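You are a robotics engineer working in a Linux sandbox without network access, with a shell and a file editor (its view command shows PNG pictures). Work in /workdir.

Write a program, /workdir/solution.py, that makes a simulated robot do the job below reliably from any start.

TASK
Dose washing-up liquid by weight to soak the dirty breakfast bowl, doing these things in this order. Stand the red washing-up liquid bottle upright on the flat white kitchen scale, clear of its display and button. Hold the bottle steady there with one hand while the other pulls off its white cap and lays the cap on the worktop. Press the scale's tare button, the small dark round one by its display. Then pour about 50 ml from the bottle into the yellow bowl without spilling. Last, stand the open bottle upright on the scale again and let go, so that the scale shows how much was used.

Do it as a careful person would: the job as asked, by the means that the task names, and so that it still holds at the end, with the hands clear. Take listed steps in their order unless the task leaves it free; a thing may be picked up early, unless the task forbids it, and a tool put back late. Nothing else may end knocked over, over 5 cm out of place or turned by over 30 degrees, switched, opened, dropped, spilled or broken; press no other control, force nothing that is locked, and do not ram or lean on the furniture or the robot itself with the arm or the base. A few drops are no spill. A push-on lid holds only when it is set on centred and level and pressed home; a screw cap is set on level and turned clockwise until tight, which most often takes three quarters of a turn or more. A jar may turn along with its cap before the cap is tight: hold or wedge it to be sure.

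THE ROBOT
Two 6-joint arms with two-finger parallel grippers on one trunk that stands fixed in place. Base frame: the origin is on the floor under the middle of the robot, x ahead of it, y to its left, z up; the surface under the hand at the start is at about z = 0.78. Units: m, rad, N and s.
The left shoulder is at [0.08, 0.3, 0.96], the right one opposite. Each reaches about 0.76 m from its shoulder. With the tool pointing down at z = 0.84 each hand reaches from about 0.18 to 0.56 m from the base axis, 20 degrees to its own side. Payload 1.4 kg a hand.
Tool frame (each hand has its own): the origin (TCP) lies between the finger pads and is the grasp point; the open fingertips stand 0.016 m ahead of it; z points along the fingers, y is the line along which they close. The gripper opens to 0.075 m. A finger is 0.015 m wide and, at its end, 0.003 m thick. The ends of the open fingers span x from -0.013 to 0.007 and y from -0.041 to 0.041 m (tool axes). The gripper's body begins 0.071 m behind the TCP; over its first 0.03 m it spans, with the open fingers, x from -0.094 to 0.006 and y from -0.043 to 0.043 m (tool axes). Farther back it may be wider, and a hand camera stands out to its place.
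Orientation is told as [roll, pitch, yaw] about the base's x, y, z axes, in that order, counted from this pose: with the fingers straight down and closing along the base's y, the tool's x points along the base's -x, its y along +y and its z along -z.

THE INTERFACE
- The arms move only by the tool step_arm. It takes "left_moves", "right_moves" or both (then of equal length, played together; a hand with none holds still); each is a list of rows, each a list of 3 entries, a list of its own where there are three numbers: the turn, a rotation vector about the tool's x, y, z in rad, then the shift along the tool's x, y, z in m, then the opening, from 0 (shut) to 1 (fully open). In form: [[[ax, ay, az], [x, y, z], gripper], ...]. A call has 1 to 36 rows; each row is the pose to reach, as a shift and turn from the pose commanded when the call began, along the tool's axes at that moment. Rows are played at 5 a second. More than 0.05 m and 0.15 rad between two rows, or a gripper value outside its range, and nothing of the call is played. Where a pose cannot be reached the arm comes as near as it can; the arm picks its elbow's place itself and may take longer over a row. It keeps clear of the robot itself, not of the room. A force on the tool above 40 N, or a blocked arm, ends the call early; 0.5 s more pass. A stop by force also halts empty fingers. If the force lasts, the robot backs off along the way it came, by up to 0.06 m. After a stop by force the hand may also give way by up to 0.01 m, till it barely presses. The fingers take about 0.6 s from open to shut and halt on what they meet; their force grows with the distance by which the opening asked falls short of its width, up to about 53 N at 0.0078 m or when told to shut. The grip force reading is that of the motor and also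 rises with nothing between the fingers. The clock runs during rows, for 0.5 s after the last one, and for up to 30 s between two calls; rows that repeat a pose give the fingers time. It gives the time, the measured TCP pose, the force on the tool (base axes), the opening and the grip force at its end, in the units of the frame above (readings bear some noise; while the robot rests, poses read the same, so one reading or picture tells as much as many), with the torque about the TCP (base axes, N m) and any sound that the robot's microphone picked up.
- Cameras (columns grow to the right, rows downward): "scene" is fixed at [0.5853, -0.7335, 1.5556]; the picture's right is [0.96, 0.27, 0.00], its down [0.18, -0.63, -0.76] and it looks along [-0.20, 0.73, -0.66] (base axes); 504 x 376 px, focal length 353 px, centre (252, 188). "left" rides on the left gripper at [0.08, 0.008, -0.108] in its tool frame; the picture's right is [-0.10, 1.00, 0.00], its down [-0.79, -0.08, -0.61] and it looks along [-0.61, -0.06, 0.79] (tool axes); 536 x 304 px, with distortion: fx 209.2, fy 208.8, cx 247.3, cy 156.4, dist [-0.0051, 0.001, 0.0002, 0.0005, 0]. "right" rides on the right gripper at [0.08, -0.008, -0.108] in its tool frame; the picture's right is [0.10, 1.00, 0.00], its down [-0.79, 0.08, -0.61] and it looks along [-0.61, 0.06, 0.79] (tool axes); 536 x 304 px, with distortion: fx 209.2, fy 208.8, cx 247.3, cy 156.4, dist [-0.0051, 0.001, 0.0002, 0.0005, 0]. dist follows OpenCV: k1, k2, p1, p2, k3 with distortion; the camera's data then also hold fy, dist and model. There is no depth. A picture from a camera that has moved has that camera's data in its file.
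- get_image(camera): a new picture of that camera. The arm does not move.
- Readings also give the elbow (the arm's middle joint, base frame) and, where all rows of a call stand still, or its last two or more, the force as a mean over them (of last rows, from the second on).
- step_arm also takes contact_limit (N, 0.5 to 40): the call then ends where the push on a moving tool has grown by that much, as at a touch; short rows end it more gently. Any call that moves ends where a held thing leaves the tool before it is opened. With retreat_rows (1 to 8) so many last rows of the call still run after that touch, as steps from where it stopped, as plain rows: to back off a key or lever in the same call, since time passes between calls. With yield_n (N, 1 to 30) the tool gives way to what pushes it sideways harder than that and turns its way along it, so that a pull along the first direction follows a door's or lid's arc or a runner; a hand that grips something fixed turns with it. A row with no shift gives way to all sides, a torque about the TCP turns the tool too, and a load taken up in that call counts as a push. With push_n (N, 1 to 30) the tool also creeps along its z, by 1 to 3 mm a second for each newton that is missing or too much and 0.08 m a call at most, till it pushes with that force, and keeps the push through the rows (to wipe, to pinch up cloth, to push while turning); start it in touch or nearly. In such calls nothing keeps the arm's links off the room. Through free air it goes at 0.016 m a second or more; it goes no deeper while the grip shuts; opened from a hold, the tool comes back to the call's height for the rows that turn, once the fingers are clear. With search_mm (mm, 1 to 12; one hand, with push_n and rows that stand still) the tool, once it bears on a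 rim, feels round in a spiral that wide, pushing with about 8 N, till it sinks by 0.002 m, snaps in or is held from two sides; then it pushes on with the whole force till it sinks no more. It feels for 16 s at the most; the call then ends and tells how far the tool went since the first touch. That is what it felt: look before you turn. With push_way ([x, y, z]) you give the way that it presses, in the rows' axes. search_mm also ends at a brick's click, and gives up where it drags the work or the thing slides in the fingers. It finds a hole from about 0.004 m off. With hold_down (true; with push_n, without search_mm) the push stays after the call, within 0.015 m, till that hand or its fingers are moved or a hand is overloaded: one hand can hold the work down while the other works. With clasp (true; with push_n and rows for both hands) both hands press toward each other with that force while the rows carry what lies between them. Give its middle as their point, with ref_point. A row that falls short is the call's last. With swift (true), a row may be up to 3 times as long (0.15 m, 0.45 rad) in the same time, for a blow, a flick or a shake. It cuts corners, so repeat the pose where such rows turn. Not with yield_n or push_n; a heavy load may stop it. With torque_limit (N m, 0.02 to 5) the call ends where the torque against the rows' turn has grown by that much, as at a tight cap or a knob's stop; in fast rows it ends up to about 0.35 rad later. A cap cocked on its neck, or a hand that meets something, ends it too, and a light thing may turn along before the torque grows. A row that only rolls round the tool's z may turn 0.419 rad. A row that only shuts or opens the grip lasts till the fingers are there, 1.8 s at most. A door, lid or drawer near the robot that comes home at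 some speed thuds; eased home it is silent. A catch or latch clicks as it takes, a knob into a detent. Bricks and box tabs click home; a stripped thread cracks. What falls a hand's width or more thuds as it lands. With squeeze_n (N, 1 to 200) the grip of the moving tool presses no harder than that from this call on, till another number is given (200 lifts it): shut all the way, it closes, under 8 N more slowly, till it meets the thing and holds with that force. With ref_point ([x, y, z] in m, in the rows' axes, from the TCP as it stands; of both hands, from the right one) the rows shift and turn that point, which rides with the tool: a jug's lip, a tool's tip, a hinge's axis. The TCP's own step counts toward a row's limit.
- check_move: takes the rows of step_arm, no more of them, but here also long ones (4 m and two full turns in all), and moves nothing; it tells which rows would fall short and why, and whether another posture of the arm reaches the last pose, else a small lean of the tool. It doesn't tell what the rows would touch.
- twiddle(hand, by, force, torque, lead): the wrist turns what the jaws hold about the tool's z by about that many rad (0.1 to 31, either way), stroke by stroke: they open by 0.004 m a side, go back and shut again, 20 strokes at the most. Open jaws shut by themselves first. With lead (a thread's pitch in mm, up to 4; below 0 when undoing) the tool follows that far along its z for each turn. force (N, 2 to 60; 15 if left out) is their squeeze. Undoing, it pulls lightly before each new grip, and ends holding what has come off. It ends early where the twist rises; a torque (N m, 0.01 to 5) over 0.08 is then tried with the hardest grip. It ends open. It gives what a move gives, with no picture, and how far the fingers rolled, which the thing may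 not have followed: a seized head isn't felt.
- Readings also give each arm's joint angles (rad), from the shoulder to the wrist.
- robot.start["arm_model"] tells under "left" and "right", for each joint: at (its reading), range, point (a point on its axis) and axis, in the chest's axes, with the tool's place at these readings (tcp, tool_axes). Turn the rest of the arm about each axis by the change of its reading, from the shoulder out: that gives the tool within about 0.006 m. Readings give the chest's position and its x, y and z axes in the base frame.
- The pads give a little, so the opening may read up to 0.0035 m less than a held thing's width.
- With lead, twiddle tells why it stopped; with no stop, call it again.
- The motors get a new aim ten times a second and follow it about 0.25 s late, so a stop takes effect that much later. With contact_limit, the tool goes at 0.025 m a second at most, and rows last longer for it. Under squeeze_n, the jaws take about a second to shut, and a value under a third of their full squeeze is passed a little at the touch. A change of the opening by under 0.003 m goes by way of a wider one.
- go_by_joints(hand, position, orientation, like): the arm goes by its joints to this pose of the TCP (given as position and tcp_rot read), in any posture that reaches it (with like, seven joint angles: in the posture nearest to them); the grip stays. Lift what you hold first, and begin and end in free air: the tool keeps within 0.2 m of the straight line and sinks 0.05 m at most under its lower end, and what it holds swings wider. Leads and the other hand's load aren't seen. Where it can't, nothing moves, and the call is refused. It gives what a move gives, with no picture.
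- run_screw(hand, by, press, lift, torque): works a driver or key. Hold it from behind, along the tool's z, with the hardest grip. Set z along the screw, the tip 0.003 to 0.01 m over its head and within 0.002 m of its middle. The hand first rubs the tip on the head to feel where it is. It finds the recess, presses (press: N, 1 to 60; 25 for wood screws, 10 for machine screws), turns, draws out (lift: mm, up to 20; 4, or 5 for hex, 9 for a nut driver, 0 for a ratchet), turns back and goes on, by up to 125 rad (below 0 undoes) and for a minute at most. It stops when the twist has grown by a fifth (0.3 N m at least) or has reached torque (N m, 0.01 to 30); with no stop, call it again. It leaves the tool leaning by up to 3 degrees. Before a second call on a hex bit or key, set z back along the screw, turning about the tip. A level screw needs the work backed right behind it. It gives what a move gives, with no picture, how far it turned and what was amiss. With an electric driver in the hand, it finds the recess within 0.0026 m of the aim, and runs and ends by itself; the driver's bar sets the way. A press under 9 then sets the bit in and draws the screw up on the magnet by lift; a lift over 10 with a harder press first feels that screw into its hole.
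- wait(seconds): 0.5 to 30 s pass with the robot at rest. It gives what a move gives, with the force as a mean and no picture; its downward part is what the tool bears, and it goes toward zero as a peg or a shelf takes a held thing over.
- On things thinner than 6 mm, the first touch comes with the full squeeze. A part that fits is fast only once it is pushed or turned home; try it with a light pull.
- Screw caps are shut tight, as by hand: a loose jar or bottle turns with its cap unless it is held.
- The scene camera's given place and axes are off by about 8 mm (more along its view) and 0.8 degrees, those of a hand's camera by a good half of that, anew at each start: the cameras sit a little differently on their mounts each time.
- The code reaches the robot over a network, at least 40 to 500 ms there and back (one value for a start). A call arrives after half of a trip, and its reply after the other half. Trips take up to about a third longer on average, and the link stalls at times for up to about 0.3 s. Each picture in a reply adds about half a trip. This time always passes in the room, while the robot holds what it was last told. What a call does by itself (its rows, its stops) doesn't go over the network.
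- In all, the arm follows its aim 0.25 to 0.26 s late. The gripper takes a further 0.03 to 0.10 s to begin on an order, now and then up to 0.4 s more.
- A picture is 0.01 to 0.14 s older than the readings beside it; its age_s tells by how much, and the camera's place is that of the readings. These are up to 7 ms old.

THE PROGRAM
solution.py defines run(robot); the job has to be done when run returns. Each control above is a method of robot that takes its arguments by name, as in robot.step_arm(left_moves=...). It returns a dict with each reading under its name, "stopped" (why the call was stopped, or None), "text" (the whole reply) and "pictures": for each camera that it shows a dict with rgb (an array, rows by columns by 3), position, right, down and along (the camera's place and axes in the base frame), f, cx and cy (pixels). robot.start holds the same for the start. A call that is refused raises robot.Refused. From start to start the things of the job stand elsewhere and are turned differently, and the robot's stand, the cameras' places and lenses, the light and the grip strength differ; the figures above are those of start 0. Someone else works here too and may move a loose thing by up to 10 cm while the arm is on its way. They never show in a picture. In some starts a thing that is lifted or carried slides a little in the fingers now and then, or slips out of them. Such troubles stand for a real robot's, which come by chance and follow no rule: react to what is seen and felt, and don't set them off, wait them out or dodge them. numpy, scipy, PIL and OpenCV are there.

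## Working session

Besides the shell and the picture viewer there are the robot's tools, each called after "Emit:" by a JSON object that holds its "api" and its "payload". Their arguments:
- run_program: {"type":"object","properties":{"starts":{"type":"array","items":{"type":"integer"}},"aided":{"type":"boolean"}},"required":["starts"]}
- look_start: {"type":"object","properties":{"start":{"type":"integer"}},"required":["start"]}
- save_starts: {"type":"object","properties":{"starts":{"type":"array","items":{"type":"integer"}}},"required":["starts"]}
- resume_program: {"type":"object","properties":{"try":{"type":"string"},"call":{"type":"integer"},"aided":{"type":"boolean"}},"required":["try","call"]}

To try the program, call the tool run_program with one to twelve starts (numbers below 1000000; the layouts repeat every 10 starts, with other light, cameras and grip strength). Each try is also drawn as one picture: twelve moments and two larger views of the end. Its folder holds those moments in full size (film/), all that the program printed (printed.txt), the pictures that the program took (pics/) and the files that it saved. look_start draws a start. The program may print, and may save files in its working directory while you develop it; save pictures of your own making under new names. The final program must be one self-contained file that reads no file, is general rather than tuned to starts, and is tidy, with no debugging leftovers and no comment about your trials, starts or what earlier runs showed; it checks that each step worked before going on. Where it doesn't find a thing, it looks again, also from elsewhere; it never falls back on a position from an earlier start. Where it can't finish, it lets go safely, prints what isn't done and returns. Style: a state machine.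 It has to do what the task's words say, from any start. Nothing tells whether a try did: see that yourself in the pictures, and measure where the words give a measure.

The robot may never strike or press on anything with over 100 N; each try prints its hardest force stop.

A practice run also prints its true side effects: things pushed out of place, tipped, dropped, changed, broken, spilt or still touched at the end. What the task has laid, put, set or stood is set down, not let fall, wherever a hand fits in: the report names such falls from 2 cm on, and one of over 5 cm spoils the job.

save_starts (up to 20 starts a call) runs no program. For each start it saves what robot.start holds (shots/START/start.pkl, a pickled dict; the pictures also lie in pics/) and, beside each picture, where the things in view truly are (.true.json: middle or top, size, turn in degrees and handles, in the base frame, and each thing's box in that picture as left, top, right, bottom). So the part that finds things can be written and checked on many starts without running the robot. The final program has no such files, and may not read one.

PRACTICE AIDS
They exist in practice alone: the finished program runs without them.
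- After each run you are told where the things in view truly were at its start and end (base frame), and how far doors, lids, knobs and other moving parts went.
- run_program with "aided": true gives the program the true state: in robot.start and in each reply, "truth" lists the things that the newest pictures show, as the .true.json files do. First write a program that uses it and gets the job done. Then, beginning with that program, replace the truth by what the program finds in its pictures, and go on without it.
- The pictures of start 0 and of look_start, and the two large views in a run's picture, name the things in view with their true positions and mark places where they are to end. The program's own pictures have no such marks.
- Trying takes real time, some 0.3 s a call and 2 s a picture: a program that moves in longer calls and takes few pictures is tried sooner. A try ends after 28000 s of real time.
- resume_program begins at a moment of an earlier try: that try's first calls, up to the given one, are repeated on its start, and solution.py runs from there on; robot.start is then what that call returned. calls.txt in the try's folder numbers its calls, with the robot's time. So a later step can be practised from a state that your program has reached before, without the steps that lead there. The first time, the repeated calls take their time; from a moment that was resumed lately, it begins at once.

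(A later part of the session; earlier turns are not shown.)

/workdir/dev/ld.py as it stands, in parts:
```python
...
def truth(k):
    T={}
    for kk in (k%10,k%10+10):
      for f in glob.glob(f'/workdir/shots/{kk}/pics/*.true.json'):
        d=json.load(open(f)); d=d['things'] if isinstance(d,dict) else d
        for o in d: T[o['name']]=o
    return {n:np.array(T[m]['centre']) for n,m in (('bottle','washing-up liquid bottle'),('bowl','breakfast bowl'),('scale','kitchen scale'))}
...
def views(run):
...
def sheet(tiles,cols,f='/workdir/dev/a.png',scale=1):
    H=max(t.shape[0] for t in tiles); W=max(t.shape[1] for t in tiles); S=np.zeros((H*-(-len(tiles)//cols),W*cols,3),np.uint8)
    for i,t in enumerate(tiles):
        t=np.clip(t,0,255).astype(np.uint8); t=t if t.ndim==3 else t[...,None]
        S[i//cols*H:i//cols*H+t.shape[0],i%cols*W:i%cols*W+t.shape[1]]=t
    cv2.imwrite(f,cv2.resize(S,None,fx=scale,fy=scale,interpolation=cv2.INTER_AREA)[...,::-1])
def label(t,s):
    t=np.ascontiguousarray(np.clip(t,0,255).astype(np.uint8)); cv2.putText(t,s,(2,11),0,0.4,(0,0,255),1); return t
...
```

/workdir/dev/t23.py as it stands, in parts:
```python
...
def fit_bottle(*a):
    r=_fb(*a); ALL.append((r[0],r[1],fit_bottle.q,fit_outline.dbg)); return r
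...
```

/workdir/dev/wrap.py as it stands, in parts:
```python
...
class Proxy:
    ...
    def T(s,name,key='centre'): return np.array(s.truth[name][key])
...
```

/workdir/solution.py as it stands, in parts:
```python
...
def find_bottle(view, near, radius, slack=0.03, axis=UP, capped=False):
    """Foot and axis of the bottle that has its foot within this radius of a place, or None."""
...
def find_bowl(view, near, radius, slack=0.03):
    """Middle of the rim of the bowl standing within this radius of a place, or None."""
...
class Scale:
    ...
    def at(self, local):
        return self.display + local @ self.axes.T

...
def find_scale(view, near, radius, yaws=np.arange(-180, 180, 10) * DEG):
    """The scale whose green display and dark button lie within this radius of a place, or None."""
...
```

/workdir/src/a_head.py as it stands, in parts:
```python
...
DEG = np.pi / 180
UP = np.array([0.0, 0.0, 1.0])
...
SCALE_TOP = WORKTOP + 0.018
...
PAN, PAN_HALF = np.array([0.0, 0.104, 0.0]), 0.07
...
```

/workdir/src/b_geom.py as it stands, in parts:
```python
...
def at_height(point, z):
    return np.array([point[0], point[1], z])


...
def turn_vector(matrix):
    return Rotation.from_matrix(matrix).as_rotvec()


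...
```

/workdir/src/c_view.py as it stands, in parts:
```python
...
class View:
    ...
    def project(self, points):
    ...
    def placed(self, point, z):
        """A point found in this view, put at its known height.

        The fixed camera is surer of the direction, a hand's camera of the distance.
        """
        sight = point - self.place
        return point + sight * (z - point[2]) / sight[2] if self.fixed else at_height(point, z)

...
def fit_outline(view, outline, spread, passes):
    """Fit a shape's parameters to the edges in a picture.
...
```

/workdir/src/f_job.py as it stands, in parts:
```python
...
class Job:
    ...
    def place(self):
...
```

```bash
cd /workdir && for k in 1 3; do echo == $k; grep -v "^  *play" runs/011_start$k/trace.txt | cut -c1-200 | head -60; done
```

```text
== 1
#0 t=0 == PREPARE | B 0.398 0.266 0.885 0d z0.78
#1 t=3    l 8r 0.497 0.304 1.043 cmd 0 -2 5 gap 74.9 | B 0.398 0.266 0.885 0d z0.78 
#2 t=5    l 8r 0.243 0.216 1.079 cmd -2 -0 1 gap 74.9 | B 0.398 0.266 0.885 0d z0.78 
#3 t=5   fit_mount 2.2 -1.0 0.3 2.2 -1.9 2.2  (0.0s)
#4 t=8    r 8r 0.396 -0.297 1.039 cmd 1 -1 5 gap 74.9 | B 0.398 0.266 0.885 0d z0.78 
#5 t=10    r 6r 0.243 -0.214 1.081 cmd -2 -1 -1 gap 74.9 | B 0.398 0.266 0.885 0d z0.78 
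#6 t=10   fit_mount -4.2 -0.7 0.4 -8.7 1.5 -3.1  (0.0s)
#6 t=10 == SURVEY | B 0.398 0.266 0.885 0d z0.78
#7 t=10   find_scale 0.580 -0.144 0.800 rot 0 0 0 q 0.7316 (1.1s)
#7 t=10   find_bowl 0.318 -0.228 0.881  (0.2s)
#7 t=10   find_bottle 0.386 0.258 0.887 lean -0.6 -0.7 q 29 54 0.3425 (0.3s)
#7 t=10   bottle 0.386 0.257 0.780 bowl 0.315 -0.269 0.848 pan 0.525 -0.040 0.798 yaw 0 true bowl 0.335 -0.252 0.814 scale 0.540 -0.040 0.789
#7 t=10 == FETCH | B 0.398 0.266 0.885 0d z0.78
#8 t=17    l 11r 0.282 0.353 1.030 cmd 0 -1 1 gap 74.9 | B 0.398 0.266 0.885 0d z0.78 
#9 t=17   find_bottle 0.398 0.263 0.880 lean 0.4 -0.9 q 36 36 0.7902 (0.2s)
#10 t=19    l 4r 0.327 0.342 0.935 cmd 3 -3 0 gap 74.9 | B 0.398 0.266 0.885 0d z0.78 
#11 t=19   find_bottle 0.399 0.262 0.882 lean 0.3 -1.5 q 36 36 0.7622 (0.2s)
#12 t=22    l 5r 0.359 0.308 0.887 cmd -1 -1 -2 gap 74.9 | B 0.398 0.266 0.885 0d z0.78 
#13 t=23    l 1r 0.352 0.306 0.881 cmd 1 3 2 gap 74.9 | B 0.398 0.266 0.885 0d z0.78 
#14 t=24    l 1r 0.355 0.311 0.883 cmd 2 3 3 gap 74.9 | B 0.398 0.266 0.885 0d z0.78 
#15 t=24   find_bottle 0.400 0.267 0.880 lean -0.9 -0.7 q 39 43 0.4274 (0.3s)
#16 t=27    l 2r 0.378 0.298 0.888 cmd -1 -2 -2 gap 74.9 | B 0.398 0.266 0.885 0d z0.78 
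#17 t=28    l 1r 0.375 0.293 0.882 cmd -0 -2 -1 gap 74.9 | B 0.398 0.266 0.885 0d z0.78 
#18 t=28   find_bottle None q 34 41 0.2929 (0.9s)
#18 t=28 SETBACK the bottle is not where it was
#18 t=28 == RECOVER | B 0.398 0.266 0.885 0d z0.78 C 0.398 0.266 0.985 0d
#19 t=30    l 1r 0.374 0.294 0.881 cmd 0 -1 1 gap 74.9 | B 0.398 0.266 0.885 0d z0.78 C 0.398 0.266 0.985 0d 
#20 t=33    l 8r 0.317 0.355 0.895 cmd -0 2 1 gap 74.9 | B 0.398 0.266 0.885 0d z0.78 C 0.398 0.266 0.985 0d 
#21 t=37    l 17r 0.243 0.216 1.076 cmd -1 -0 4 gap 74.9 | B 0.398 0.266 0.885 0d z0.78 C 0.398 0.266 0.985 0d 
#21 t=37 == SURVEY | B 0.398 0.266 0.885 0d z0.78
#22 t=37   find_scale 0.580 -0.144 0.800 rot 0 0 0 q 0.7317 (1.1s)
#22 t=37   find_bowl 0.317 -0.232 0.877  (0.2s)
#22 t=37   find_bottle None q 28 54 0.3447 (0.9s)
#23 t=42    l 2r 0.242 0.217 1.080 cmd -0 -1 -0 gap 74.9 | B 0.398 0.266 0.885 0d z0.78 
#24 t=43    r 2r 0.240 -0.216 1.081 cmd 1 0 -1 gap 74.9 | B 0.398 0.266 0.885 0d z0.78 
#25 t=43   find_bottle 0.386 0.259 0.888 lean -0.6 -0.7 q 28 54 0.3581 (0.3s)
#25 t=43   bottle 0.386 0.257 0.780 bowl 0.315 -0.269 0.848 pan 0.525 -0.040 0.798 yaw 0 true bowl 0.335 -0.252 0.814 scale 0.540 -0.040 0.789
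#25 t=43 == FETCH | B 0.398 0.266 0.885 0d z0.78
#26 t=47    l 10r 0.282 0.353 1.030 cmd 1 -1 -0 gap 74.9 | B 0.398 0.266 0.885 0d z0.78 
#27 t=47   find_bottle 0.399 0.263 0.880 lean 0.1 -0.8 q 36 36 0.7908 (0.2s)
#28 t=50    l 4r 0.329 0.340 0.937 cmd 2 -1 -2 gap 74.9 | B 0.398 0.266 0.885 0d z0.78 
#29 t=50   find_bottle 0.399 0.263 0.881 lean -0.4 -0.9 q 36 36 0.7674 (0.2s)
#30 t=52    l 5r 0.359 0.311 0.885 cmd -2 -2 -4 gap 74.9 | B 0.398 0.266 0.885 0d z0.78 
#31 t=54    l 1r 0.353 0.308 0.881 cmd -1 1 -1 gap 74.9 | B 0.398 0.266 0.885 0d z0.78 
#32 t=55    l 1r 0.353 0.310 0.882 cmd 0 2 0 gap 74.9 | B 0.398 0.266 0.885 0d z0.78 
#33 t=55   find_bottle 0.399 0.267 0.879 lean -1.7 0.2 q 39 43 0.4294 (0.3s)
#34 t=57    l 2r 0.377 0.297 0.886 cmd -1 -1 -4 gap 74.9 | B 0.398 0.266 0.885 0d z0.78 
#35 t=58    l 1r 0.375 0.294 0.881 cmd -1 -2 -4 gap 74.9 | B 0.398 0.266 0.885 0d z0.78 
#36 t=58   find_bottle None q 33 41 0.2739 (0.9s)
#36 t=58 SETBACK the bottle is not where it was
#36 t=58 == RECOVER | B 0.398 0.266 0.885 0d z0.78 C 0.398 0.266 0.985 0d
#37 t=61    l 1r 0.376 0.294 0.882 cmd -0 -0 -1 gap 74.9 | B 0.398 0.266 0.885 0d z0.78 C 0.398 0.266 0.985 0d 
#38 t=64    l 8r 0.316 0.352 0.898 cmd 2 4 -1 gap 74.9 | B 0.398 0.266 0.885 0d z0.78 C 0.398 0.266 0.985 0d 
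#39 t=68    l 17r 0.242 0.215 1.077 cmd -0 1 3 gap 74.9 | B 0.398 0.266 0.885 0d z0.78 C 0.398 0.266 0.985 0d 
#39 t=68 == SURVEY | B 0.398 0.266 0.885 0d z0.78
#40 t=68   find_scale 0.580 -0.144 0.800 rot 0 0 0 q 0.7303 (1.1s)
#40 t=68   find_bowl 0.318 -0.227 0.882  (0.2s)
#40 t=68   find_bottle 0.386 0.258 0.886 lean -0.6 -0.8 q 27 54 0.3415 (0.3s)
#40 t=68   bottle 0.386 0.257 0.780 bowl 0.315 -0.269 0.848 pan 0.525 -0.040 0.798 yaw 0 true bowl 0.335 -0.252 0.814 scale 0.540 -0.040 0.789
#40 t=68 == FETCH | B 0.398 0.266 0.885 0d z0.78
== 3
#0 t=0 == PREPARE | B 0.450 0.284 0.885 0d z0.78
#1 t=2    l 8r 0.308 0.297 1.045 cmd -0 0 2 gap 74.9 | B 0.450 0.284 0.885 0d z0.78 
#2 t=4    l 4r 0.242 0.215 1.081 cmd -0 -0 -1 gap 74.9 | B 0.450 0.284 0.885 0d z0.78 
#3 t=4   fit_mount 7.3 3.2 -6.0 2.2 0.0 1.0  (0.0s)
#4 t=7    r 8r 0.399 -0.300 1.044 cmd -0 -0 2 gap 74.8 | B 0.450 0.284 0.885 0d z0.78 
#5 t=9    r 6r 0.242 -0.215 1.082 cmd -0 -1 -2 gap 74.8 | B 0.450 0.284 0.885 0d z0.78 
#6 t=9   fit_mount 8.2 -2.6 -10.3 -4.5 -2.0 2.7  (0.0s)
#6 t=9 == SURVEY | B 0.450 0.284 0.885 0d z0.78
#7 t=9   find_scale 0.586 -0.057 0.800 rot 0 0 0 q 0.7572 (1.1s)
#7 t=9   find_bowl 0.411 -0.258 0.880  (0.2s)
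#7 t=9   find_bottle 0.442 0.325 0.868 lean 1.8 1.8 q 50 54 0.6367 (0.4s)
#7 t=9   bottle 0.438 0.311 0.780 bowl 0.417 -0.245 0.848 pan 0.531 0.047 0.798 yaw 0 true bowl 0.424 -0.259 0.814 scale 0.540 0.010 0.789
#7 t=9 == FETCH | B 0.450 0.284 0.885 0d z0.78
#8 t=15    l 10r 0.321 0.389 1.030 cmd 1 -2 -0 gap 74.9 | B 0.450 0.284 0.885 0d z0.78 
#9 t=15   find_bottle 0.447 0.301 0.885 lean -0.3 -4.0 q 35 36 0.7898 (0.2s)
#10 t=18    l 4r 0.366 0.365 0.944 cmd -1 -2 -3 gap 74.9 | B 0.450 0.284 0.885 0d z0.78 
#11 t=18   find_bottle 0.445 0.293 0.891 lean 0.5 -4.0 q 36 36 0.7616 (0.3s)
#12 t=20    l 5r 0.391 0.328 0.892 cmd -2 -1 -2 gap 74.9 | B 0.450 0.284 0.885 0d z0.78 
#13 t=20   find_bottle 0.442 0.290 0.894 lean -1.3 -2.4 q 5 13 0.2251 (0.3s)
#14 t=22    l 2r 0.408 0.309 0.896 cmd 3 0 -1 gap 74.9 | B 0.450 0.284 0.885 0d z0.78 
#15 t=24    l 1r 0.413 0.311 0.897 cmd 2 -0 -1 gap 74.9 | B 0.450 0.284 0.885 0d z0.78 
#16 t=24   find_bottle 0.443 0.289 0.895 lean -2.7 -1.3 q 4 10 0.1894 (0.3s)
#17 t=26    l 4r 0.442 0.288 0.898 cmd 4 0 -1 gap 74.9 | B 0.450 0.284 0.885 0d z0.78 
#18 t=28    l 1r 0.444 0.288 0.899 cmd 1 0 -2 gap 64.5 | B 0.452 0.285 0.885 0d z0.78 
#19 t=30    l 5r 0.442 0.287 0.951 cmd 8 1 19 gap 64.5 | B 0.449 0.284 0.935 1d z0.829 
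#19 t=30 == PLACE | B 0.449 0.284 0.935 1d z0.829
#20 t=30   find_scale 0.587 -0.057 0.800 rot 0 0 0 q 0.7756 (0.2s)
#21 t=34    l 13r 0.529 0.049 0.954 cmd 8 -5 21 gap 64.5 | B 0.538 0.052 0.934 2d z0.828 
#22 t=35    l 2r 0.533 0.046 0.934 cmd 6 -4 18 gap 64.5 | B 0.541 0.050 0.914 2d z0.807 
#23 t=36    l 2r 0.534 0.045 0.927 cmd 5 -4 18 gap 64.5 | B 0.542 0.050 0.907 2d z0.8 
#24 t=38    l 2r 0.534 0.045 0.924 cmd 5 -3 14 gap 64.5 | B 0.543 0.050 0.904 2d z0.798 
#25 t=39    l 2r 0.536 0.045 0.924 cmd 3 -3 7 gap 64.5 | B 0.545 0.049 0.904 2d z0.798 
#26 t=40    l 1r 0.536 0.045 0.924 cmd 0 -0 0 gap 64.5 | B 0.545 0.049 0.904 2d z0.798 
#27 t=41    l 1r 0.536 0.045 0.923 cmd 0 -0 0 gap 75.1 | B 0.547 0.051 0.903 0d z0.798 
#28 t=44    l 8r 0.473 0.102 0.936 cmd -0 0 3 gap 75.1 | B 0.543 0.052 0.903 0d z0.798 
#29 t=47    l 14r 0.244 0.215 1.078 cmd -2 1 2 gap 75.1 | B 0.543 0.052 0.903 0d z0.798 
#29 t=47 == SURVEY | B 0.543 0.052 0.903 0d z0.798
#30 t=47   find_scale 0.586 -0.057 0.800 rot 0 0 0 q 0.7659 (1.2s)
#30 t=47   find_bowl 0.412 -0.256 0.875  (0.2s)
#30 t=47   find_bottle 0.541 0.088 0.883 lean 1.7 0.7 q 50 54 0.5654 (0.5s)
#30 t=47   bottle 0.535 0.075 0.798 bowl 0.418 -0.245 0.848 pan 0.531 0.047 0.798 yaw 0 true bowl 0.424 -0.259 0.814 scale 0.540 0.010 0.789
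#30 t=47 == FETCH | B 0.543 0.052 0.903 0d z0.798
#31 t=52    l 7r 0.421 0.155 1.051 cmd 0 1 -3 gap 75.1 | B 0.543 0.052 0.903 0d z0.798 
#32 t=52   find_bottle 0.551 0.049 0.926 lean -0.0 -1.7 q 36 36 0.7811 (0.3s)
#33 t=55    l 4r 0.471 0.111 0.988 cmd -2 -0 -6 gap 75.1 | B 0.543 0.052 0.903 0d z0.798 
#34 t=55   find_bottle 0.541 0.048 0.926 lean 0.9 -1.3 q 36 36 0.7656 (0.2s)
#35 t=57    l 5r 0.487 0.086 0.930 cmd -1 -1 -7 gap 75.1 | B 0.543 0.052 0.903 0d z0.798 
#36 t=57   find_bottle 0.540 0.045 0.929 lean -0.5 -0.1 q 35 46 0.5163 (0.3s)
#37 t=60    l 3r 0.509 0.067 0.929 cmd 1 -2 -3 gap 75.1 | B 0.543 0.052 0.903 0d z0.798 
#38 t=61    l 1r 0.510 0.066 0.931 cmd 1 -2 -2 gap 75.1 | B 0.543 0.052 0.903 0d z0.798 
#39 t=61   find_bottle None q 33 41 0.3018 (0.8s)
#39 t=61 SETBACK the bottle is not where it was
#39 t=61 == RECOVER | B 0.543 0.052 0.903 0d z0.798 C 0.543 0.052 1.003 0d
#40 t=63    l 1r 0.511 0.066 0.931 cmd -0 -0 0 gap 75.1 | B 0.543 0.052 0.903 0d z0.798 C 0.543 0.052 1.003 0d 
#41 t=65    l 8r 0.441 0.115 0.944 cmd -0 0 2 gap 75.1 | B 0.543 0.052 0.903 0d z0.798 C 0.543 0.052 1.003 0d 
#42 t=69    l 13r 0.241 0.215 1.080 cmd 0 -0 0 gap 75.1 | B 0.543 0.052 0.903 0d z0.798 C 0.543 0.052 1.003 0d 
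#42 t=69 == SURVEY | B 0.543 0.052 0.903 0d z0.798
#43 t=69   find_scale 0.586 -0.057 0.800 rot 0 0 0 q 0.7689 (1.1s)
#43 t=69   find_bowl 0.412 -0.256 0.875  (0.2s)
#43 t=69   find_bottle 0.540 0.085 0.888 lean 1.7 0.5 q 48 54 0.5683 (0.4s)
```

```bash
cd /workdir; grep -n "UNCAP" runs/011_start5/trace.txt; awk '/== UNCAP/{c++} c>=1' runs/011_start5/trace.txt | cut -c1-190 | sed -n 1,48p
```

```text
59:#46 t=61 == UNCAP | B 0.641 -0.011 0.903 0d z0.798 C 0.641 -0.011 1.003 0d
93:#72 t=97 == UNCAP | B 0.641 -0.011 0.903 0d z0.798 C 0.641 -0.011 1.003 0d
140:#111 t=146 == UNCAP | B 0.642 -0.011 0.903 0d z0.798 C 0.642 -0.011 1.003 0d
174:#137 t=182 == UNCAP | B 0.643 -0.012 0.903 0d z0.798 C 0.643 -0.012 1.003 0d
227:#177 t=234 == UNCAP | B 0.642 -0.012 0.903 0d z0.798 C 0.642 -0.012 1.003 0d
#46 t=61 == UNCAP | B 0.641 -0.011 0.903 0d z0.798 C 0.641 -0.011 1.003 0d
#47 t=62    l 1r 0.641 -0.009 0.879 cmd -4 1 -14 gap 64.1 | B 0.641 -0.011 0.903 0d z0.798 C 0.641 -0.011 1.003 0d 
#48 t=64    r 10r 0.570 -0.134 1.050 cmd 4 1 -2 gap 74.9 | B 0.641 -0.011 0.903 0d z0.798 C 0.641 -0.011 1.003 0d 
#49 t=65    r 1r 0.573 -0.133 1.052 cmd 1 -0 -4 gap 53.8 | B 0.641 -0.011 0.903 0d z0.798 C 0.641 -0.011 1.003 0d 
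#50 t=65   find_bottle 0.638 -0.014 0.889 lean 1.2 -4.8 q 35 36 0.7154 (0.3s)
#51 t=67    r 3r 0.591 -0.096 1.001 cmd -2 3 -10 gap 53.8 | B 0.641 -0.011 0.903 0d z0.798 C 0.641 -0.011 1.003 0d 
#52 t=67   find_bottle 0.643 -0.006 0.887 lean 0.3 -6.2 q 28 30 0.2137 (0.3s)
#53 t=69    r 3r 0.608 -0.076 0.980 cmd 2 5 -1 gap 53.8 | B 0.641 -0.011 0.903 0d z0.798 C 0.641 -0.011 1.003 0d 
#54 t=70    r 1r 0.614 -0.073 0.989 cmd 1 4 -2 gap 53.8 | B 0.641 -0.011 0.903 0d z0.798 C 0.641 -0.011 1.003 0d 
#55 t=70   find_bottle 0.613 -0.049 0.889 lean 1.1 -6.1 q 18 27 0.3603 (0.3s)
#55 t=70 SETBACK the bottle is not where it was
#55 t=70 == RECOVER | B 0.641 -0.011 0.903 0d z0.798 C 0.641 -0.011 1.003 0d
#56 t=71    l 1r 0.641 -0.009 0.878 cmd -0 -0 -0 gap 64.1 | B 0.641 -0.011 0.903 0d z0.798 C 0.641 -0.011 1.003 0d 
#57 t=72    l 1r 0.641 -0.009 0.879 cmd -0 -0 -1 gap 74.9 | B 0.641 -0.011 0.903 0d z0.798 C 0.641 -0.011 1.003 0d 
#58 t=74    l 8r 0.619 0.071 0.886 cmd -2 1 8 gap 74.9 | B 0.641 -0.011 0.903 0d z0.798 C 0.641 -0.011 1.003 0d 
#59 t=78    l 15r 0.244 0.214 1.081 cmd -3 1 -1 gap 74.9 | B 0.641 -0.011 0.903 0d z0.798 C 0.641 -0.011 1.003 0d 
#60 t=82    r 14r 0.245 -0.214 1.081 cmd -4 -2 -1 gap 53.8 | B 0.641 -0.011 0.903 0d z0.798 C 0.641 -0.011 1.003 0d 
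#60 t=82 == SURVEY | B 0.641 -0.011 0.903 0d z0.798
#61 t=82   find_scale 0.691 -0.114 0.800 rot 0 0 0 q 0.7352 (1.1s)
#61 t=82   find_bowl 0.534 -0.284 0.854  (0.2s)
#61 t=82   find_bottle 0.641 0.021 0.888 lean 0.1 1.6 q 51 54 0.6573 (0.3s)
#61 t=82   bottle 0.641 -0.011 0.798 bowl 0.541 -0.294 0.848 pan 0.641 -0.025 0.798 yaw 0 true bowl 0.540 -0.287 0.814 scale 0.640 -0.040 0.789
#61 t=82 == STEADY | B 0.641 -0.011 0.903 0d z0.798
#62 t=87    l 11r 0.598 0.123 1.048 cmd 2 0 0 gap 74.9 | B 0.641 -0.011 0.903 0d z0.798 
#63 t=87   find_bottle 0.635 -0.011 0.900 lean 3.3 -0.1 q 33 36 0.7506 (0.2s)
#64 t=89    l 4r 0.603 0.088 0.957 cmd -4 -3 -1 gap 74.9 | B 0.641 -0.011 0.903 0d z0.798 
#65 t=89   find_bottle 0.637 -0.009 0.900 lean 3.0 -0.3 q 35 36 0.7468 (0.2s)
#66 t=91    l 6r 0.614 0.054 0.884 cmd 0 -3 -2 gap 74.9 | B 0.641 -0.011 0.903 0d z0.798 
#67 t=91   find_bottle 0.641 -0.010 0.900 lean 2.9 -0.4 q 7 11 0.5332 (0.3s)
#68 t=93    l 3r 0.630 0.024 0.886 cmd 0 -2 -6 gap 74.9 | B 0.641 -0.011 0.903 0d z0.798 
#69 t=94    l 1r 0.631 0.024 0.883 cmd -1 -2 -6 gap 74.9 | B 0.641 -0.011 0.903 0d z0.798 
#70 t=94   find_bottle 0.642 -0.010 0.898 lean 2.2 2.6 q 5 9 0.1994 (0.2s)
#71 t=96    l 4r 0.641 -0.010 0.881 cmd -1 -3 -6 gap 74.9 | B 0.641 -0.011 0.903 0d z0.798 
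#72 t=97    l 1r 0.641 -0.010 0.882 cmd -1 -2 -7 gap 64.4 | B 0.641 -0.011 0.903 0d z0.798 
#72 t=97 == UNCAP | B 0.641 -0.011 0.903 0d z0.798 C 0.641 -0.011 1.003 0d
#73 t=98    l 1r 0.642 -0.009 0.881 cmd -4 1 -14 gap 64.4 | B 0.641 -0.011 0.903 0d z0.798 C 0.641 -0.011 1.003 0d 
#74 t=101    r 10r 0.570 -0.133 1.049 cmd 5 -0 -1 gap 53.8 | B 0.641 -0.011 0.903 0d z0.798 C 0.641 -0.011 1.003 0d 
#75 t=101   find_bottle 0.639 -0.015 0.889 lean 0.4 -4.6 q 38 39 0.7644 (0.3s)
#76 t=102    r 3r 0.593 -0.097 1.000 cmd -2 3 -9 gap 53.8 | B 0.641 -0.011 0.903 0d z0.798 C 0.641 -0.011 1.003 0d 
#77 t=102   find_bottle 0.650 0.002 0.890 lean -1.7 -6.5 q 29 31 0.5444 (0.3s)
#78 t=104    r 3r 0.612 -0.067 0.985 cmd 2 4 -2 gap 53.8 | B 0.641 -0.011 0.903 0d z0.798 C 0.641 -0.011 1.003 0d 
#79 t=105    r 1r 0.616 -0.065 0.992 cmd 2 3 -2 gap 53.8 | B 0.641 -0.011 0.903 0d z0.798 C 0.641 -0.011 1.003 0d 
#80 t=105   find_bottle 0.646 -0.003 0.891 lean -0.2 -6.4 q 29 30 0.5449 (0.3s)
#81 t=107    r 2r 0.630 -0.045 0.995 cmd 1 1 -5 gap 53.8 | B 0.641 -0.011 0.903 0d z0.798 C 0.641 -0.011 1.003 0d 
#82 t=107    r 1r 0.628 -0.046 0.992 cmd 2 1 -4 gap 53.8 | B 0.641 -0.011 0.903 0d z0.798 C 0.641 -0.011 1.003 0d 
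#83 t=107   find_bottle 0.638 -0.013 0.889 lean 2.8 -5.4 q 17 27 0.5977 (0.6s)
#84 t=109    r 1r 0.627 -0.051 0.990 cmd 0 -3 -4 gap 53.8 | B 0.641 -0.011 0.903 0d z0.798 C 0.641 -0.011 1.003 0d 
#85 t=110    r 1r 0.627 -0.056 0.987 cmd -1 -2 -0 gap 53.8 | B 0.641 -0.011 0.903 0d z0.798 C 0.641 -0.011 1.003 0d 
```

```bash
cd /workdir && sed -n '186,203p;227,300p' runs/011_start5/trace.txt | cut -c1-210 | sed 's/ 0d z0.798//; s/ gap / g/'
```

```text
#149 t=195    r 4r 0.647 -0.016 0.993 cmd 0 2 -5 g54.2 | B 0.643 -0.012 0.903 C 0.643 -0.012 1.003 0d 
#150 t=197    r 1r 0.647 -0.015 0.994 cmd 1 2 -5 g33.2 | B 0.644 -0.012 0.903 C 0.644 -0.011 1.003 0d heard: pop
#151 t=198    l 1r 0.644 -0.011 0.881 cmd -7 2 -22 g64.2 | B 0.644 -0.011 0.903 C 0.644 -0.011 1.003 0d heard: snap
#151 t=198    r 4r 0.648 -0.016 0.996 cmd 5 5 49 g33.2 | B 0.644 -0.011 0.903 C 0.644 -0.011 1.003 0d heard: snap
#152 t=199    l 2r 0.644 -0.010 0.880 cmd -13 5 -40 g64.2 | B 0.644 -0.012 0.903 C 0.644 -0.011 1.003 0d 
#152 t=199    r 2r 0.647 -0.016 0.997 cmd 6 7 69 g33.2 | B 0.644 -0.012 0.903 C 0.644 -0.011 1.003 0d 
#153 t=200    l 1r 0.644 -0.010 0.880 cmd -16 7 -49 g64.2 | B 0.644 -0.011 0.903 C 0.644 -0.011 1.003 0d 
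#153 t=200    r 1r 0.647 -0.015 0.996 cmd 7 6 79 g33.2 | B 0.644 -0.011 0.903 C 0.644 -0.011 1.003 0d 
#154 t=201    l 1r 0.644 -0.010 0.880 cmd -19 8 -57 g64.2 | B 0.644 -0.011 0.903 C 0.644 -0.011 1.003 0d 
#154 t=201    r 1r 0.648 -0.016 0.997 cmd 6 8 89 g33.2 | B 0.644 -0.011 0.903 C 0.644 -0.011 1.003 0d 
#155 t=202 SETBACK stopped in row 1 (right hand): the arm was blocked; the commanded pose is now the measured one
#155 t=202    l 1r 0.644 -0.011 0.882 cmd 0 0 0 g64.2 | B 0.644 -0.012 0.903 C 0.644 -0.011 1.003 0d EXC stopped in row 1 (right hand): the arm was blocked; the commanded pose is now the measured o
#155 t=202    r 1r 0.647 -0.017 0.994 cmd 0 0 0 g33.2 | B 0.644 -0.012 0.903 C 0.644 -0.011 1.003 0d EXC stopped in row 1 (right hand): the arm was blocked; the commanded pose is now the measured o
#155 t=202 == RECOVER | B 0.644 -0.012 0.903 C 0.644 -0.011 1.003 0d
#156 t=203    l 1r 0.644 -0.011 0.882 cmd -0 -0 0 g64.2 | B 0.644 -0.011 0.903 C 0.644 -0.011 1.003 0d  stops so far: 1
#157 t=204    l 1r 0.644 -0.011 0.882 cmd -0 -0 0 g75.0 | B 0.644 -0.011 0.903 C 0.644 -0.011 1.003 0d  stops so far: 1
#158 t=206    l 8r 0.621 0.069 0.887 cmd -0 2 10 g75.0 | B 0.643 -0.011 0.903 C 0.643 -0.011 1.003 0d  stops so far: 1
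#159 t=207    r 1r 0.647 -0.017 0.994 cmd -0 1 0 g33.2 | B 0.643 -0.011 0.903 C 0.643 -0.011 1.003 0d  stops so far: 1
#177 t=234 == UNCAP | B 0.642 -0.012 0.903 C 0.642 -0.012 1.003 0d
#178 t=235    l 1r 0.642 -0.009 0.879 cmd -4 2 -14 g64.1 | B 0.642 -0.012 0.903 C 0.642 -0.012 1.003 0d  stops so far: 1
#179 t=238    r 10r 0.572 -0.132 1.049 cmd 3 -1 -1 g74.7 | B 0.642 -0.012 0.903 C 0.642 -0.012 1.003 0d  stops so far: 1
#180 t=239    r 1r 0.573 -0.132 1.050 cmd 2 -1 -2 g53.5 | B 0.642 -0.012 0.903 C 0.642 -0.012 1.003 0d  stops so far: 1
#181 t=239   find_bottle 0.639 -0.014 0.889 lean 1.0 -4.8 q 33 35 0.7130 (0.3s)
#182 t=241    r 3r 0.594 -0.095 1.002 cmd -4 2 -11 g53.5 | B 0.642 -0.012 0.903 C 0.642 -0.012 1.003 0d  stops so far: 1
#183 t=241   find_bottle 0.644 -0.008 0.889 lean 0.3 -5.7 q 26 33 0.3693 (0.3s)
#184 t=242    r 2r 0.609 -0.077 0.983 cmd 0 3 -3 g53.5 | B 0.642 -0.012 0.903 C 0.642 -0.012 1.003 0d  stops so far: 1
#185 t=243    r 1r 0.614 -0.074 0.993 cmd -0 2 -6 g53.5 | B 0.642 -0.012 0.903 C 0.642 -0.012 1.003 0d  stops so far: 1
#186 t=243   find_bottle 0.647 -0.004 0.891 lean -0.6 -6.9 q 19 27 0.3797 (0.3s)
#187 t=245    r 3r 0.628 -0.047 0.995 cmd -0 1 -8 g53.5 | B 0.642 -0.012 0.903 C 0.642 -0.012 1.003 0d  stops so far: 1
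#188 t=246    r 1r 0.629 -0.048 0.993 cmd -1 1 -9 g53.5 | B 0.642 -0.012 0.903 C 0.642 -0.012 1.003 0d  stops so far: 1
#189 t=246   find_bottle 0.641 -0.009 0.890 lean 1.6 -6.5 q 27 29 0.2142 (0.6s)
#190 t=248    r 4r 0.643 -0.021 0.992 cmd 0 1 -9 g53.5 | B 0.642 -0.012 0.903 C 0.642 -0.012 1.003 0d  stops so far: 1
#191 t=249    r 1r 0.643 -0.019 0.992 cmd 1 0 -9 g32.9 | B 0.642 -0.012 0.903 C 0.642 -0.011 1.003 0d  stops so far: 1
#192 t=251    l 1r 0.643 -0.008 0.878 cmd -7 1 -22 g64.1 | B 0.643 -0.009 0.903 C 0.647 -0.008 1.032 5d heard: pop stops so far: 1
#192 t=251    r 4r 0.649 -0.017 1.021 cmd -0 2 21 g32.9 | B 0.643 -0.009 0.903 C 0.647 -0.008 1.032 5d heard: pop stops so far: 1
#193 t=252    l 1r 0.643 -0.008 0.879 cmd -4 -0 -13 g64.1 | B 0.643 -0.010 0.903 C 0.642 -0.011 1.057 1d  stops so far: 1
#193 t=252    r 2r 0.643 -0.020 1.046 cmd 0 1 -4 g32.9 | B 0.643 -0.010 0.903 C 0.642 -0.011 1.057 1d  stops so far: 1
#194 t=254    r 9r 0.601 -0.108 1.059 cmd -3 -1 2 g32.9 | B 0.643 -0.010 0.903 C 0.599 -0.096 1.071 1d  stops so far: 1
#194 t=254 == LAY_CAP | B 0.643 -0.010 0.903 C 0.599 -0.096 1.071 1d
#196 t=257    r 8r 0.488 -0.040 0.903 cmd -4 -2 -7 g32.9 | B 0.643 -0.010 0.903 C 0.497 -0.032 0.901 34d  stops so far: 1
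#197 t=259    r 5r 0.488 -0.039 0.829 cmd -4 -3 -8 g32.4 | B 0.643 -0.010 0.903 C 0.498 -0.031 0.827 34d  stops so far: 1
#198 t=260    r 2r 0.489 -0.040 0.823 cmd -5 -3 -9 g32.4 | B 0.643 -0.010 0.903 C 0.499 -0.031 0.821 34d  stops so far: 1
#199 t=261    r 2r 0.489 -0.040 0.815 cmd -5 -3 -8 g32.4 | B 0.643 -0.010 0.903 C 0.499 -0.031 0.813 34d  stops so far: 1
#200 t=262    r 2r 0.488 -0.039 0.808 cmd -4 -4 -8 g32.4 | B 0.643 -0.010 0.903 C 0.498 -0.031 0.806 34d  stops so far: 1
#201 t=263    r 2r 0.489 -0.039 0.801 cmd -5 -4 -8 g32.4 | B 0.643 -0.010 0.903 C 0.499 -0.031 0.799 34d  stops so far: 1
#202 t=264    r 2r 0.491 -0.038 0.799 cmd -6 -5 -13 g32.4 | B 0.643 -0.010 0.903 C 0.501 -0.030 0.797 34d  stops so far: 1
#203 t=265    r 2r 0.492 -0.037 0.798 cmd -8 -6 -19 g32.4 | B 0.643 -0.010 0.903 C 0.503 -0.029 0.797 33d  stops so far: 1
#204 t=266    r 2r 0.494 -0.036 0.799 cmd -2 -1 -1 g32.4 | B 0.643 -0.010 0.903 C 0.504 -0.028 0.798 33d  stops so far: 1
#205 t=267    r 1r 0.494 -0.036 0.799 cmd -1 -1 -1 g52.4 | B 0.643 -0.010 0.903 C 0.494 -0.035 0.789 0d  stops so far: 1
#206 t=268    r 5r 0.485 -0.042 0.888 cmd -0 -1 7 g52.4 | B 0.643 -0.010 0.903 C 0.494 -0.035 0.789 0d  stops so far: 1
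#206 t=268 == RELEASE | B 0.643 -0.010 0.903
#207 t=269    l 1r 0.643 -0.008 0.879 cmd -1 -0 -1 g64.1 | B 0.643 -0.010 0.903  stops so far: 1
#208 t=270    l 1r 0.643 -0.008 0.880 cmd -1 -0 -1 g74.8 | B 0.643 -0.010 0.903  stops so far: 1
#209 t=273    l 8r 0.619 0.071 0.886 cmd -0 3 8 g74.8 | B 0.642 -0.010 0.903  stops so far: 1
#210 t=276    l 15r 0.244 0.212 1.081 cmd -3 3 -1 g74.8 | B 0.642 -0.010 0.903  stops so far: 1
#210 t=276 == TARE | B 0.642 -0.010 0.903
#211 t=278    r 1r 0.485 -0.043 0.890 cmd -0 0 6 g0.2 | B 0.642 -0.010 0.903  stops so far: 1
#212 t=280    r 11r 0.572 -0.165 0.893 cmd -3 -2 4 g0.2 | B 0.642 -0.010 0.903  stops so far: 1
#213 t=281    r 1r 0.569 -0.167 0.898 cmd -3 -3 3 g0.2 | B 0.642 -0.010 0.903  stops so far: 1
#214 t=281   fit_panel 0.689 -0.130 0.794 rot 0 3 -3 q 20 36 (0.0s)
#215 t=284    r 9r 0.668 -0.143 0.839 cmd -3 -0 -8 g0.2 | B 0.642 -0.010 0.903  stops so far: 1
#216 t=285    r 1r 0.668 -0.140 0.828 cmd -3 -1 -9 g0.2 | B 0.642 -0.010 0.903  stops so far: 1
#217 t=285   fit_panel None q 1 7 (0.0s)
#217 t=285   find_scale 0.681 -0.120 0.800 rot 0 0 -3 q 0.7070 (0.0s)
#217 t=285   fit_panel 0.699 -0.121 0.792 rot 0 2 -2 q 24 36 (0.0s)
#218 t=286    r 2r 0.690 -0.128 0.816 cmd -4 -0 -10 g0.2 | B 0.642 -0.010 0.903  stops so far: 1
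#219 t=287    r 2r 0.689 -0.128 0.810 cmd -3 -0 -9 g0.2 | B 0.642 -0.010 0.903  stops so far: 1
#220 t=288    r 2r 0.690 -0.128 0.806 cmd -3 -1 -9 g0.2 | B 0.642 -0.010 0.903  stops so far: 1
#221 t=289    r 2r 0.692 -0.127 0.805 cmd -6 -1 -14 g0.2 | B 0.642 -0.010 0.903  stops so far: 1
#222 t=290    r 2r 0.694 -0.127 0.805 cmd -8 -2 -18 g0.2 | B 0.642 -0.010 0.903  stops so far: 1
#223 t=291    r 1r 0.694 -0.127 0.805 cmd -11 -3 -20 g0.2 | B 0.642 -0.010 0.903  stops so far: 1
#224 t=292    r 1r 0.694 -0.127 0.804 cmd -16 -4 -30 g0.2 | B 0.642 -0.010 0.903 heard: click stops so far: 1
#225 t=293    r 2r 0.690 -0.129 0.823 cmd -0 1 11 g0.2 | B 0.642 -0.010 0.903  stops so far: 1
#226 t=294    r 4r 0.653 -0.136 0.854 cmd -2 -2 6 g0.2 | B 0.642 -0.010 0.903  stops so far: 1
#227 t=294   fit_panel 0.699 -0.124 0.792 rot 0 2 -3 q 24 34 (0.0s)
#227 t=294   read_display 0 q 0.8970 9 0.9090 6 0.9260 0 (0.4s)
#228 t=296    r 3r 0.626 -0.147 0.863 cmd -2 -3 6 g0.2 | B 0.642 -0.010 0.903  stops so far: 1
#229 t=296   fit_panel 0.700 -0.126 0.790 rot 0 2 -3 q 22 36 (0.0s)
#229 t=296   read_display 0 q 0.9130 9 0.9210 6 0.9320 0 (0.4s)
#229 t=296 == LIFT | B 0.642 -0.010 0.903
#230 t=300    r 10r 0.534 -0.102 1.049 cmd -5 0 -1 g0.2 | B 0.642 -0.010 0.903  stops so far: 1
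#231 t=301    r 1r 0.531 -0.102 1.046 cmd -2 0 2 g74.7 | B 0.642 -0.010 0.903  stops so far: 1
#232 t=301   find_bottle 0.647 -0.008 0.888 lean 1.4 -0.9 q 36 36 0.7851 (0.2s)
#233 t=303    r 4r 0.566 -0.065 0.953 cmd -3 0 -10 g74.7 | B 0.642 -0.010 0.903  stops so far: 1
#234 t=303   find_bottle 0.651 -0.005 0.891 lean 2.9 -1.4 q 36 36 0.7491 (0.2s)
#235 t=305    r 5r 0.596 -0.045 0.888 cmd -1 2 -3 g74.7 | B 0.642 -0.010 0.903  stops so far: 1
#236 t=306    r 1r 0.599 -0.044 0.893 cmd -1 3 -2 g74.7 | B 0.642 -0.010 0.903  stops so far: 1
#237 t=306   find_bottle None q 38 45 0.1912 (0.8s)
#237 t=306 SETBACK the bottle is not where it was
#237 t=306 == RECOVER | B 0.642 -0.010 0.903 C 0.494 -0.035 0.789 0d
#238 t=308    r 1r 0.599 -0.044 0.894 cmd -0 0 -0 g74.7 | B 0.642 -0.010 0.903 C 0.494 -0.035 0.789 0d  stops so far: 1
#239 t=310    r 8r 0.532 -0.090 0.905 cmd -2 -4 4 g74.7 | B 0.642 -0.010 0.903 C 0.494 -0.035 0.789 0d  stops so far: 1
```

```bash
cd /workdir && cat > dev/t24.py <<'E'
exec(open('/workdir/dev/ld.py').read())
runs=[os.path.basename(r) for g in sys.argv[1:] for r in sorted(glob.glob('/workdir/runs/'+g))]
for run in runs:
    V=[v for v in views(run) if v.cam=='scene']; v=V[0]; T=truth(v.start); m=np.array([.5,0,.78])
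    sc=find_scale(v,at_height(m,SCALE_TOP),.4); bw=find_bowl(v,m,.5,.02); b=find_bottle(v,m+.01*UP,.5,.02)
    if sc is None or bw is None or b is None: print(run,sc,bw,b); continue
    q=fit_bottle(v,*b)[0]
    f=v.placed(b[0]+.1*(b[1]-UP),.78); eb=(f-T['bottle'])[:2]; es=(sc.at(PAN)-T['scale']-[0,.018,0])[:2]; ew=(v.placed(bw,.848)-T['bowl'])[:2]
    print(run,'cam y %.1f'%v.place[1],'bottle',(eb*1e3).round(),'pan',(es*1e3).round(),'diff',((es-eb)*1e3).round(),'bowl',(ew*1e3).round(),'diff',((ew-eb)*1e3).round(),'q %.2f %.2f'%(q,find_scale.score),'yaw',round(turn_vector(sc.axes)[2]/DEG))
E
python3 dev/t24.py '010*'
```

```text
010_start0 cam y -0.7 bottle [-8.  2.] pan [-7.  3.] diff [1. 1.] bowl [-6.  2.] diff [ 2. -1.] q 0.70 0.68 yaw 0
010_start1 <__main__.Scale object at 0x7f4253b0eea0> [ 0.3175 -0.2285  0.8804] None
010_start11 cam y -0.7 bottle [6. 5.] pan [9. 3.] diff [ 3. -2.] bowl [ 7. -1.] diff [ 1. -6.] q 0.76 0.70 yaw 0
010_start2 cam y -0.7 bottle [-7. -4.] pan [-5. -8.] diff [ 2. -4.] bowl [-4. -8.] diff [ 3. -4.] q 0.78 0.81 yaw 0
010_start3 cam y -0.7 bottle [-12.  27.] pan [-9. 19.] diff [ 3. -8.] bowl [-7. 14.] diff [  5. -13.] q 0.54 0.76 yaw 0
010_start5 cam y -1.0 bottle [-8. 14.] pan [-4. 12.] diff [ 4. -2.] bowl [-4.  8.] diff [ 4. -6.] q 0.83 0.68 yaw 0
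010_start6 cam y 0.8 bottle [-7. 14.] pan [-9. 22.] diff [-2.  8.] bowl [-8. 24.] diff [-0. 10.] q 0.30 0.85 yaw 0
010_start7 cam y -0.5 bottle [-15. -15.] pan [-17. -11.] diff [-2.  4.] bowl [-10.  -9.] diff [5. 6.] q 0.77 0.77 yaw 0
010_start8 cam y 0.7 bottle [7. 5.] pan [10.  5.] diff [3. 0.] bowl [10.  4.] diff [ 3. -0.] q 0.17 0.79 yaw 0
010_start9 cam y -1.2 bottle [-24.  15.] pan [-28.   6.] diff [-4. -9.] bowl [-28.   6.] diff [-4. -9.] q 0.59 0.80 yaw 0
```

```bash
cd /workdir && cat > dev/t25.py <<'E'
exec(open('/workdir/dev/ld.py').read())
_fb=fit_bottle
def fit_bottle(*a):
    r=_fb(*a); ALL.append((r[0],r[1],fit_bottle.q,fit_outline.dbg)); return r
tiles=[]
runs=[os.path.basename(r) for g in sys.argv[1:] for r in sorted(glob.glob('/workdir/runs/'+g))]
for run in runs:
  seen=[]
  for v in [v for v in views(run) if v.cam=='scene' and v.state in(None,'SURVEY')]:
    B=np.array(v.d['known']['washing-up liquid bottle']['centre']) if v.d.get('known') else truth(v.start)['bottle']
    if any(np.linalg.norm(B-s)<.01 for s in seen): continue
    seen.append(B); m=np.array([.5,0,.79]); ALL=[]; b=find_bottle(v,m,.5,.02); best=max(ALL,key=lambda a:a[0])
    e=(v.placed(best[1][0]+.1*(best[1][1]-UP),B[2]-.105)-B)[:2]
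    print(run,v.i,'q %.2f'%best[0],np.round(best[2],2),(e*1e3).round(), 'other %.2f'%max([0]+[a[0] for a in ALL if np.linalg.norm(v.project(a[1][0])-v.project(best[1][0]))>8]))
    if best[0]<.55:
        c=v.project(B).round().astype(int); img=cv2.resize(np.pad(v.rgb*(1-.3*v.hidden[...,None]),((60,60),(60,60),(0,0)))[c[1]+10:c[1]+110,c[0]+25:c[0]+95],None,fx=4,fy=4,interpolation=cv2.INTER_NEAREST); img=label(img,f'{v.start} {v.i}'); P,E,U,x=best[3]
        for a,u in zip((P-c+[35,50])*4+1.5,U): cv2.circle(img,(int(a[0]+.5),int(a[1]+.5)),1,(0,255,0) if u else (0,0,255),-1)
        tiles.append(img)
if tiles: sheet(tiles[:12],6)
E
python3 dev/t25.py '01*'
```

```text
010_start0 7 q 0.70 [0.81 0.86] [-8.  2.] other 0.00
010_start1 7 q 0.12 [0.64 0.19] [-12.  -9.] other 0.00
010_start11 7 q 0.77 [0.88 0.87] [6. 5.] other 0.00
010_start2 7 q 0.78 [0.94 0.84] [-7. -4.] other 0.49
010_start3 7 q 0.54 [0.9 0.6] [-12.  27.] other 0.00
010_start5 7 q 0.88 [0.94 0.94] [-8. 14.] other 0.00
010_start6 7 q 0.31 [0.68 0.46] [-7. 14.] other 0.00
010_start7 7 q 0.75 [0.84 0.89] [-15. -15.] other 0.00
010_start8 7 q 0.31 [0.81 0.39] [7. 5.] other 0.00
010_start9 7 q 0.58 [0.82 0.71] [-24.  15.] other 0.00
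011_start0 7 q 0.70 [0.81 0.86] [-8.  3.] other 0.00
011_start0 45 q 0.49 [0.86 0.57] [-7.  6.] other 0.19
011_start1 7 q 0.12 [0.62 0.19] [-12.  -9.] other 0.01
011_start1 90 q 0.68 [0.85 0.8 ] [-14. -16.] other 0.00
011_start2 7 q 0.78 [0.94 0.83] [-7. -4.] other 0.49
011_start2 63 q 0.62 [0.91 0.67] [-5. -1.] other 0.50
011_start3 7 q 0.55 [0.9  0.61] [-12.  27.] other 0.00
011_start3 30 q 0.45 [0.9 0.5] [-8. 23.] other 0.00
011_start3 185 q 0.47 [0.88 0.54] [-8. 23.] other 0.00
011_start5 7 q 0.88 [0.94 0.94] [-8. 14.] other 0.00
011_start5 35 q 0.63 [0.91 0.69] [-5. 16.] other 0.00
011_start6 7 q 0.32 [0.68 0.46] [-7. 14.] other 0.00
011_start6 31 q 0.64 [0.85 0.75] [-7. 15.] other 0.00
```

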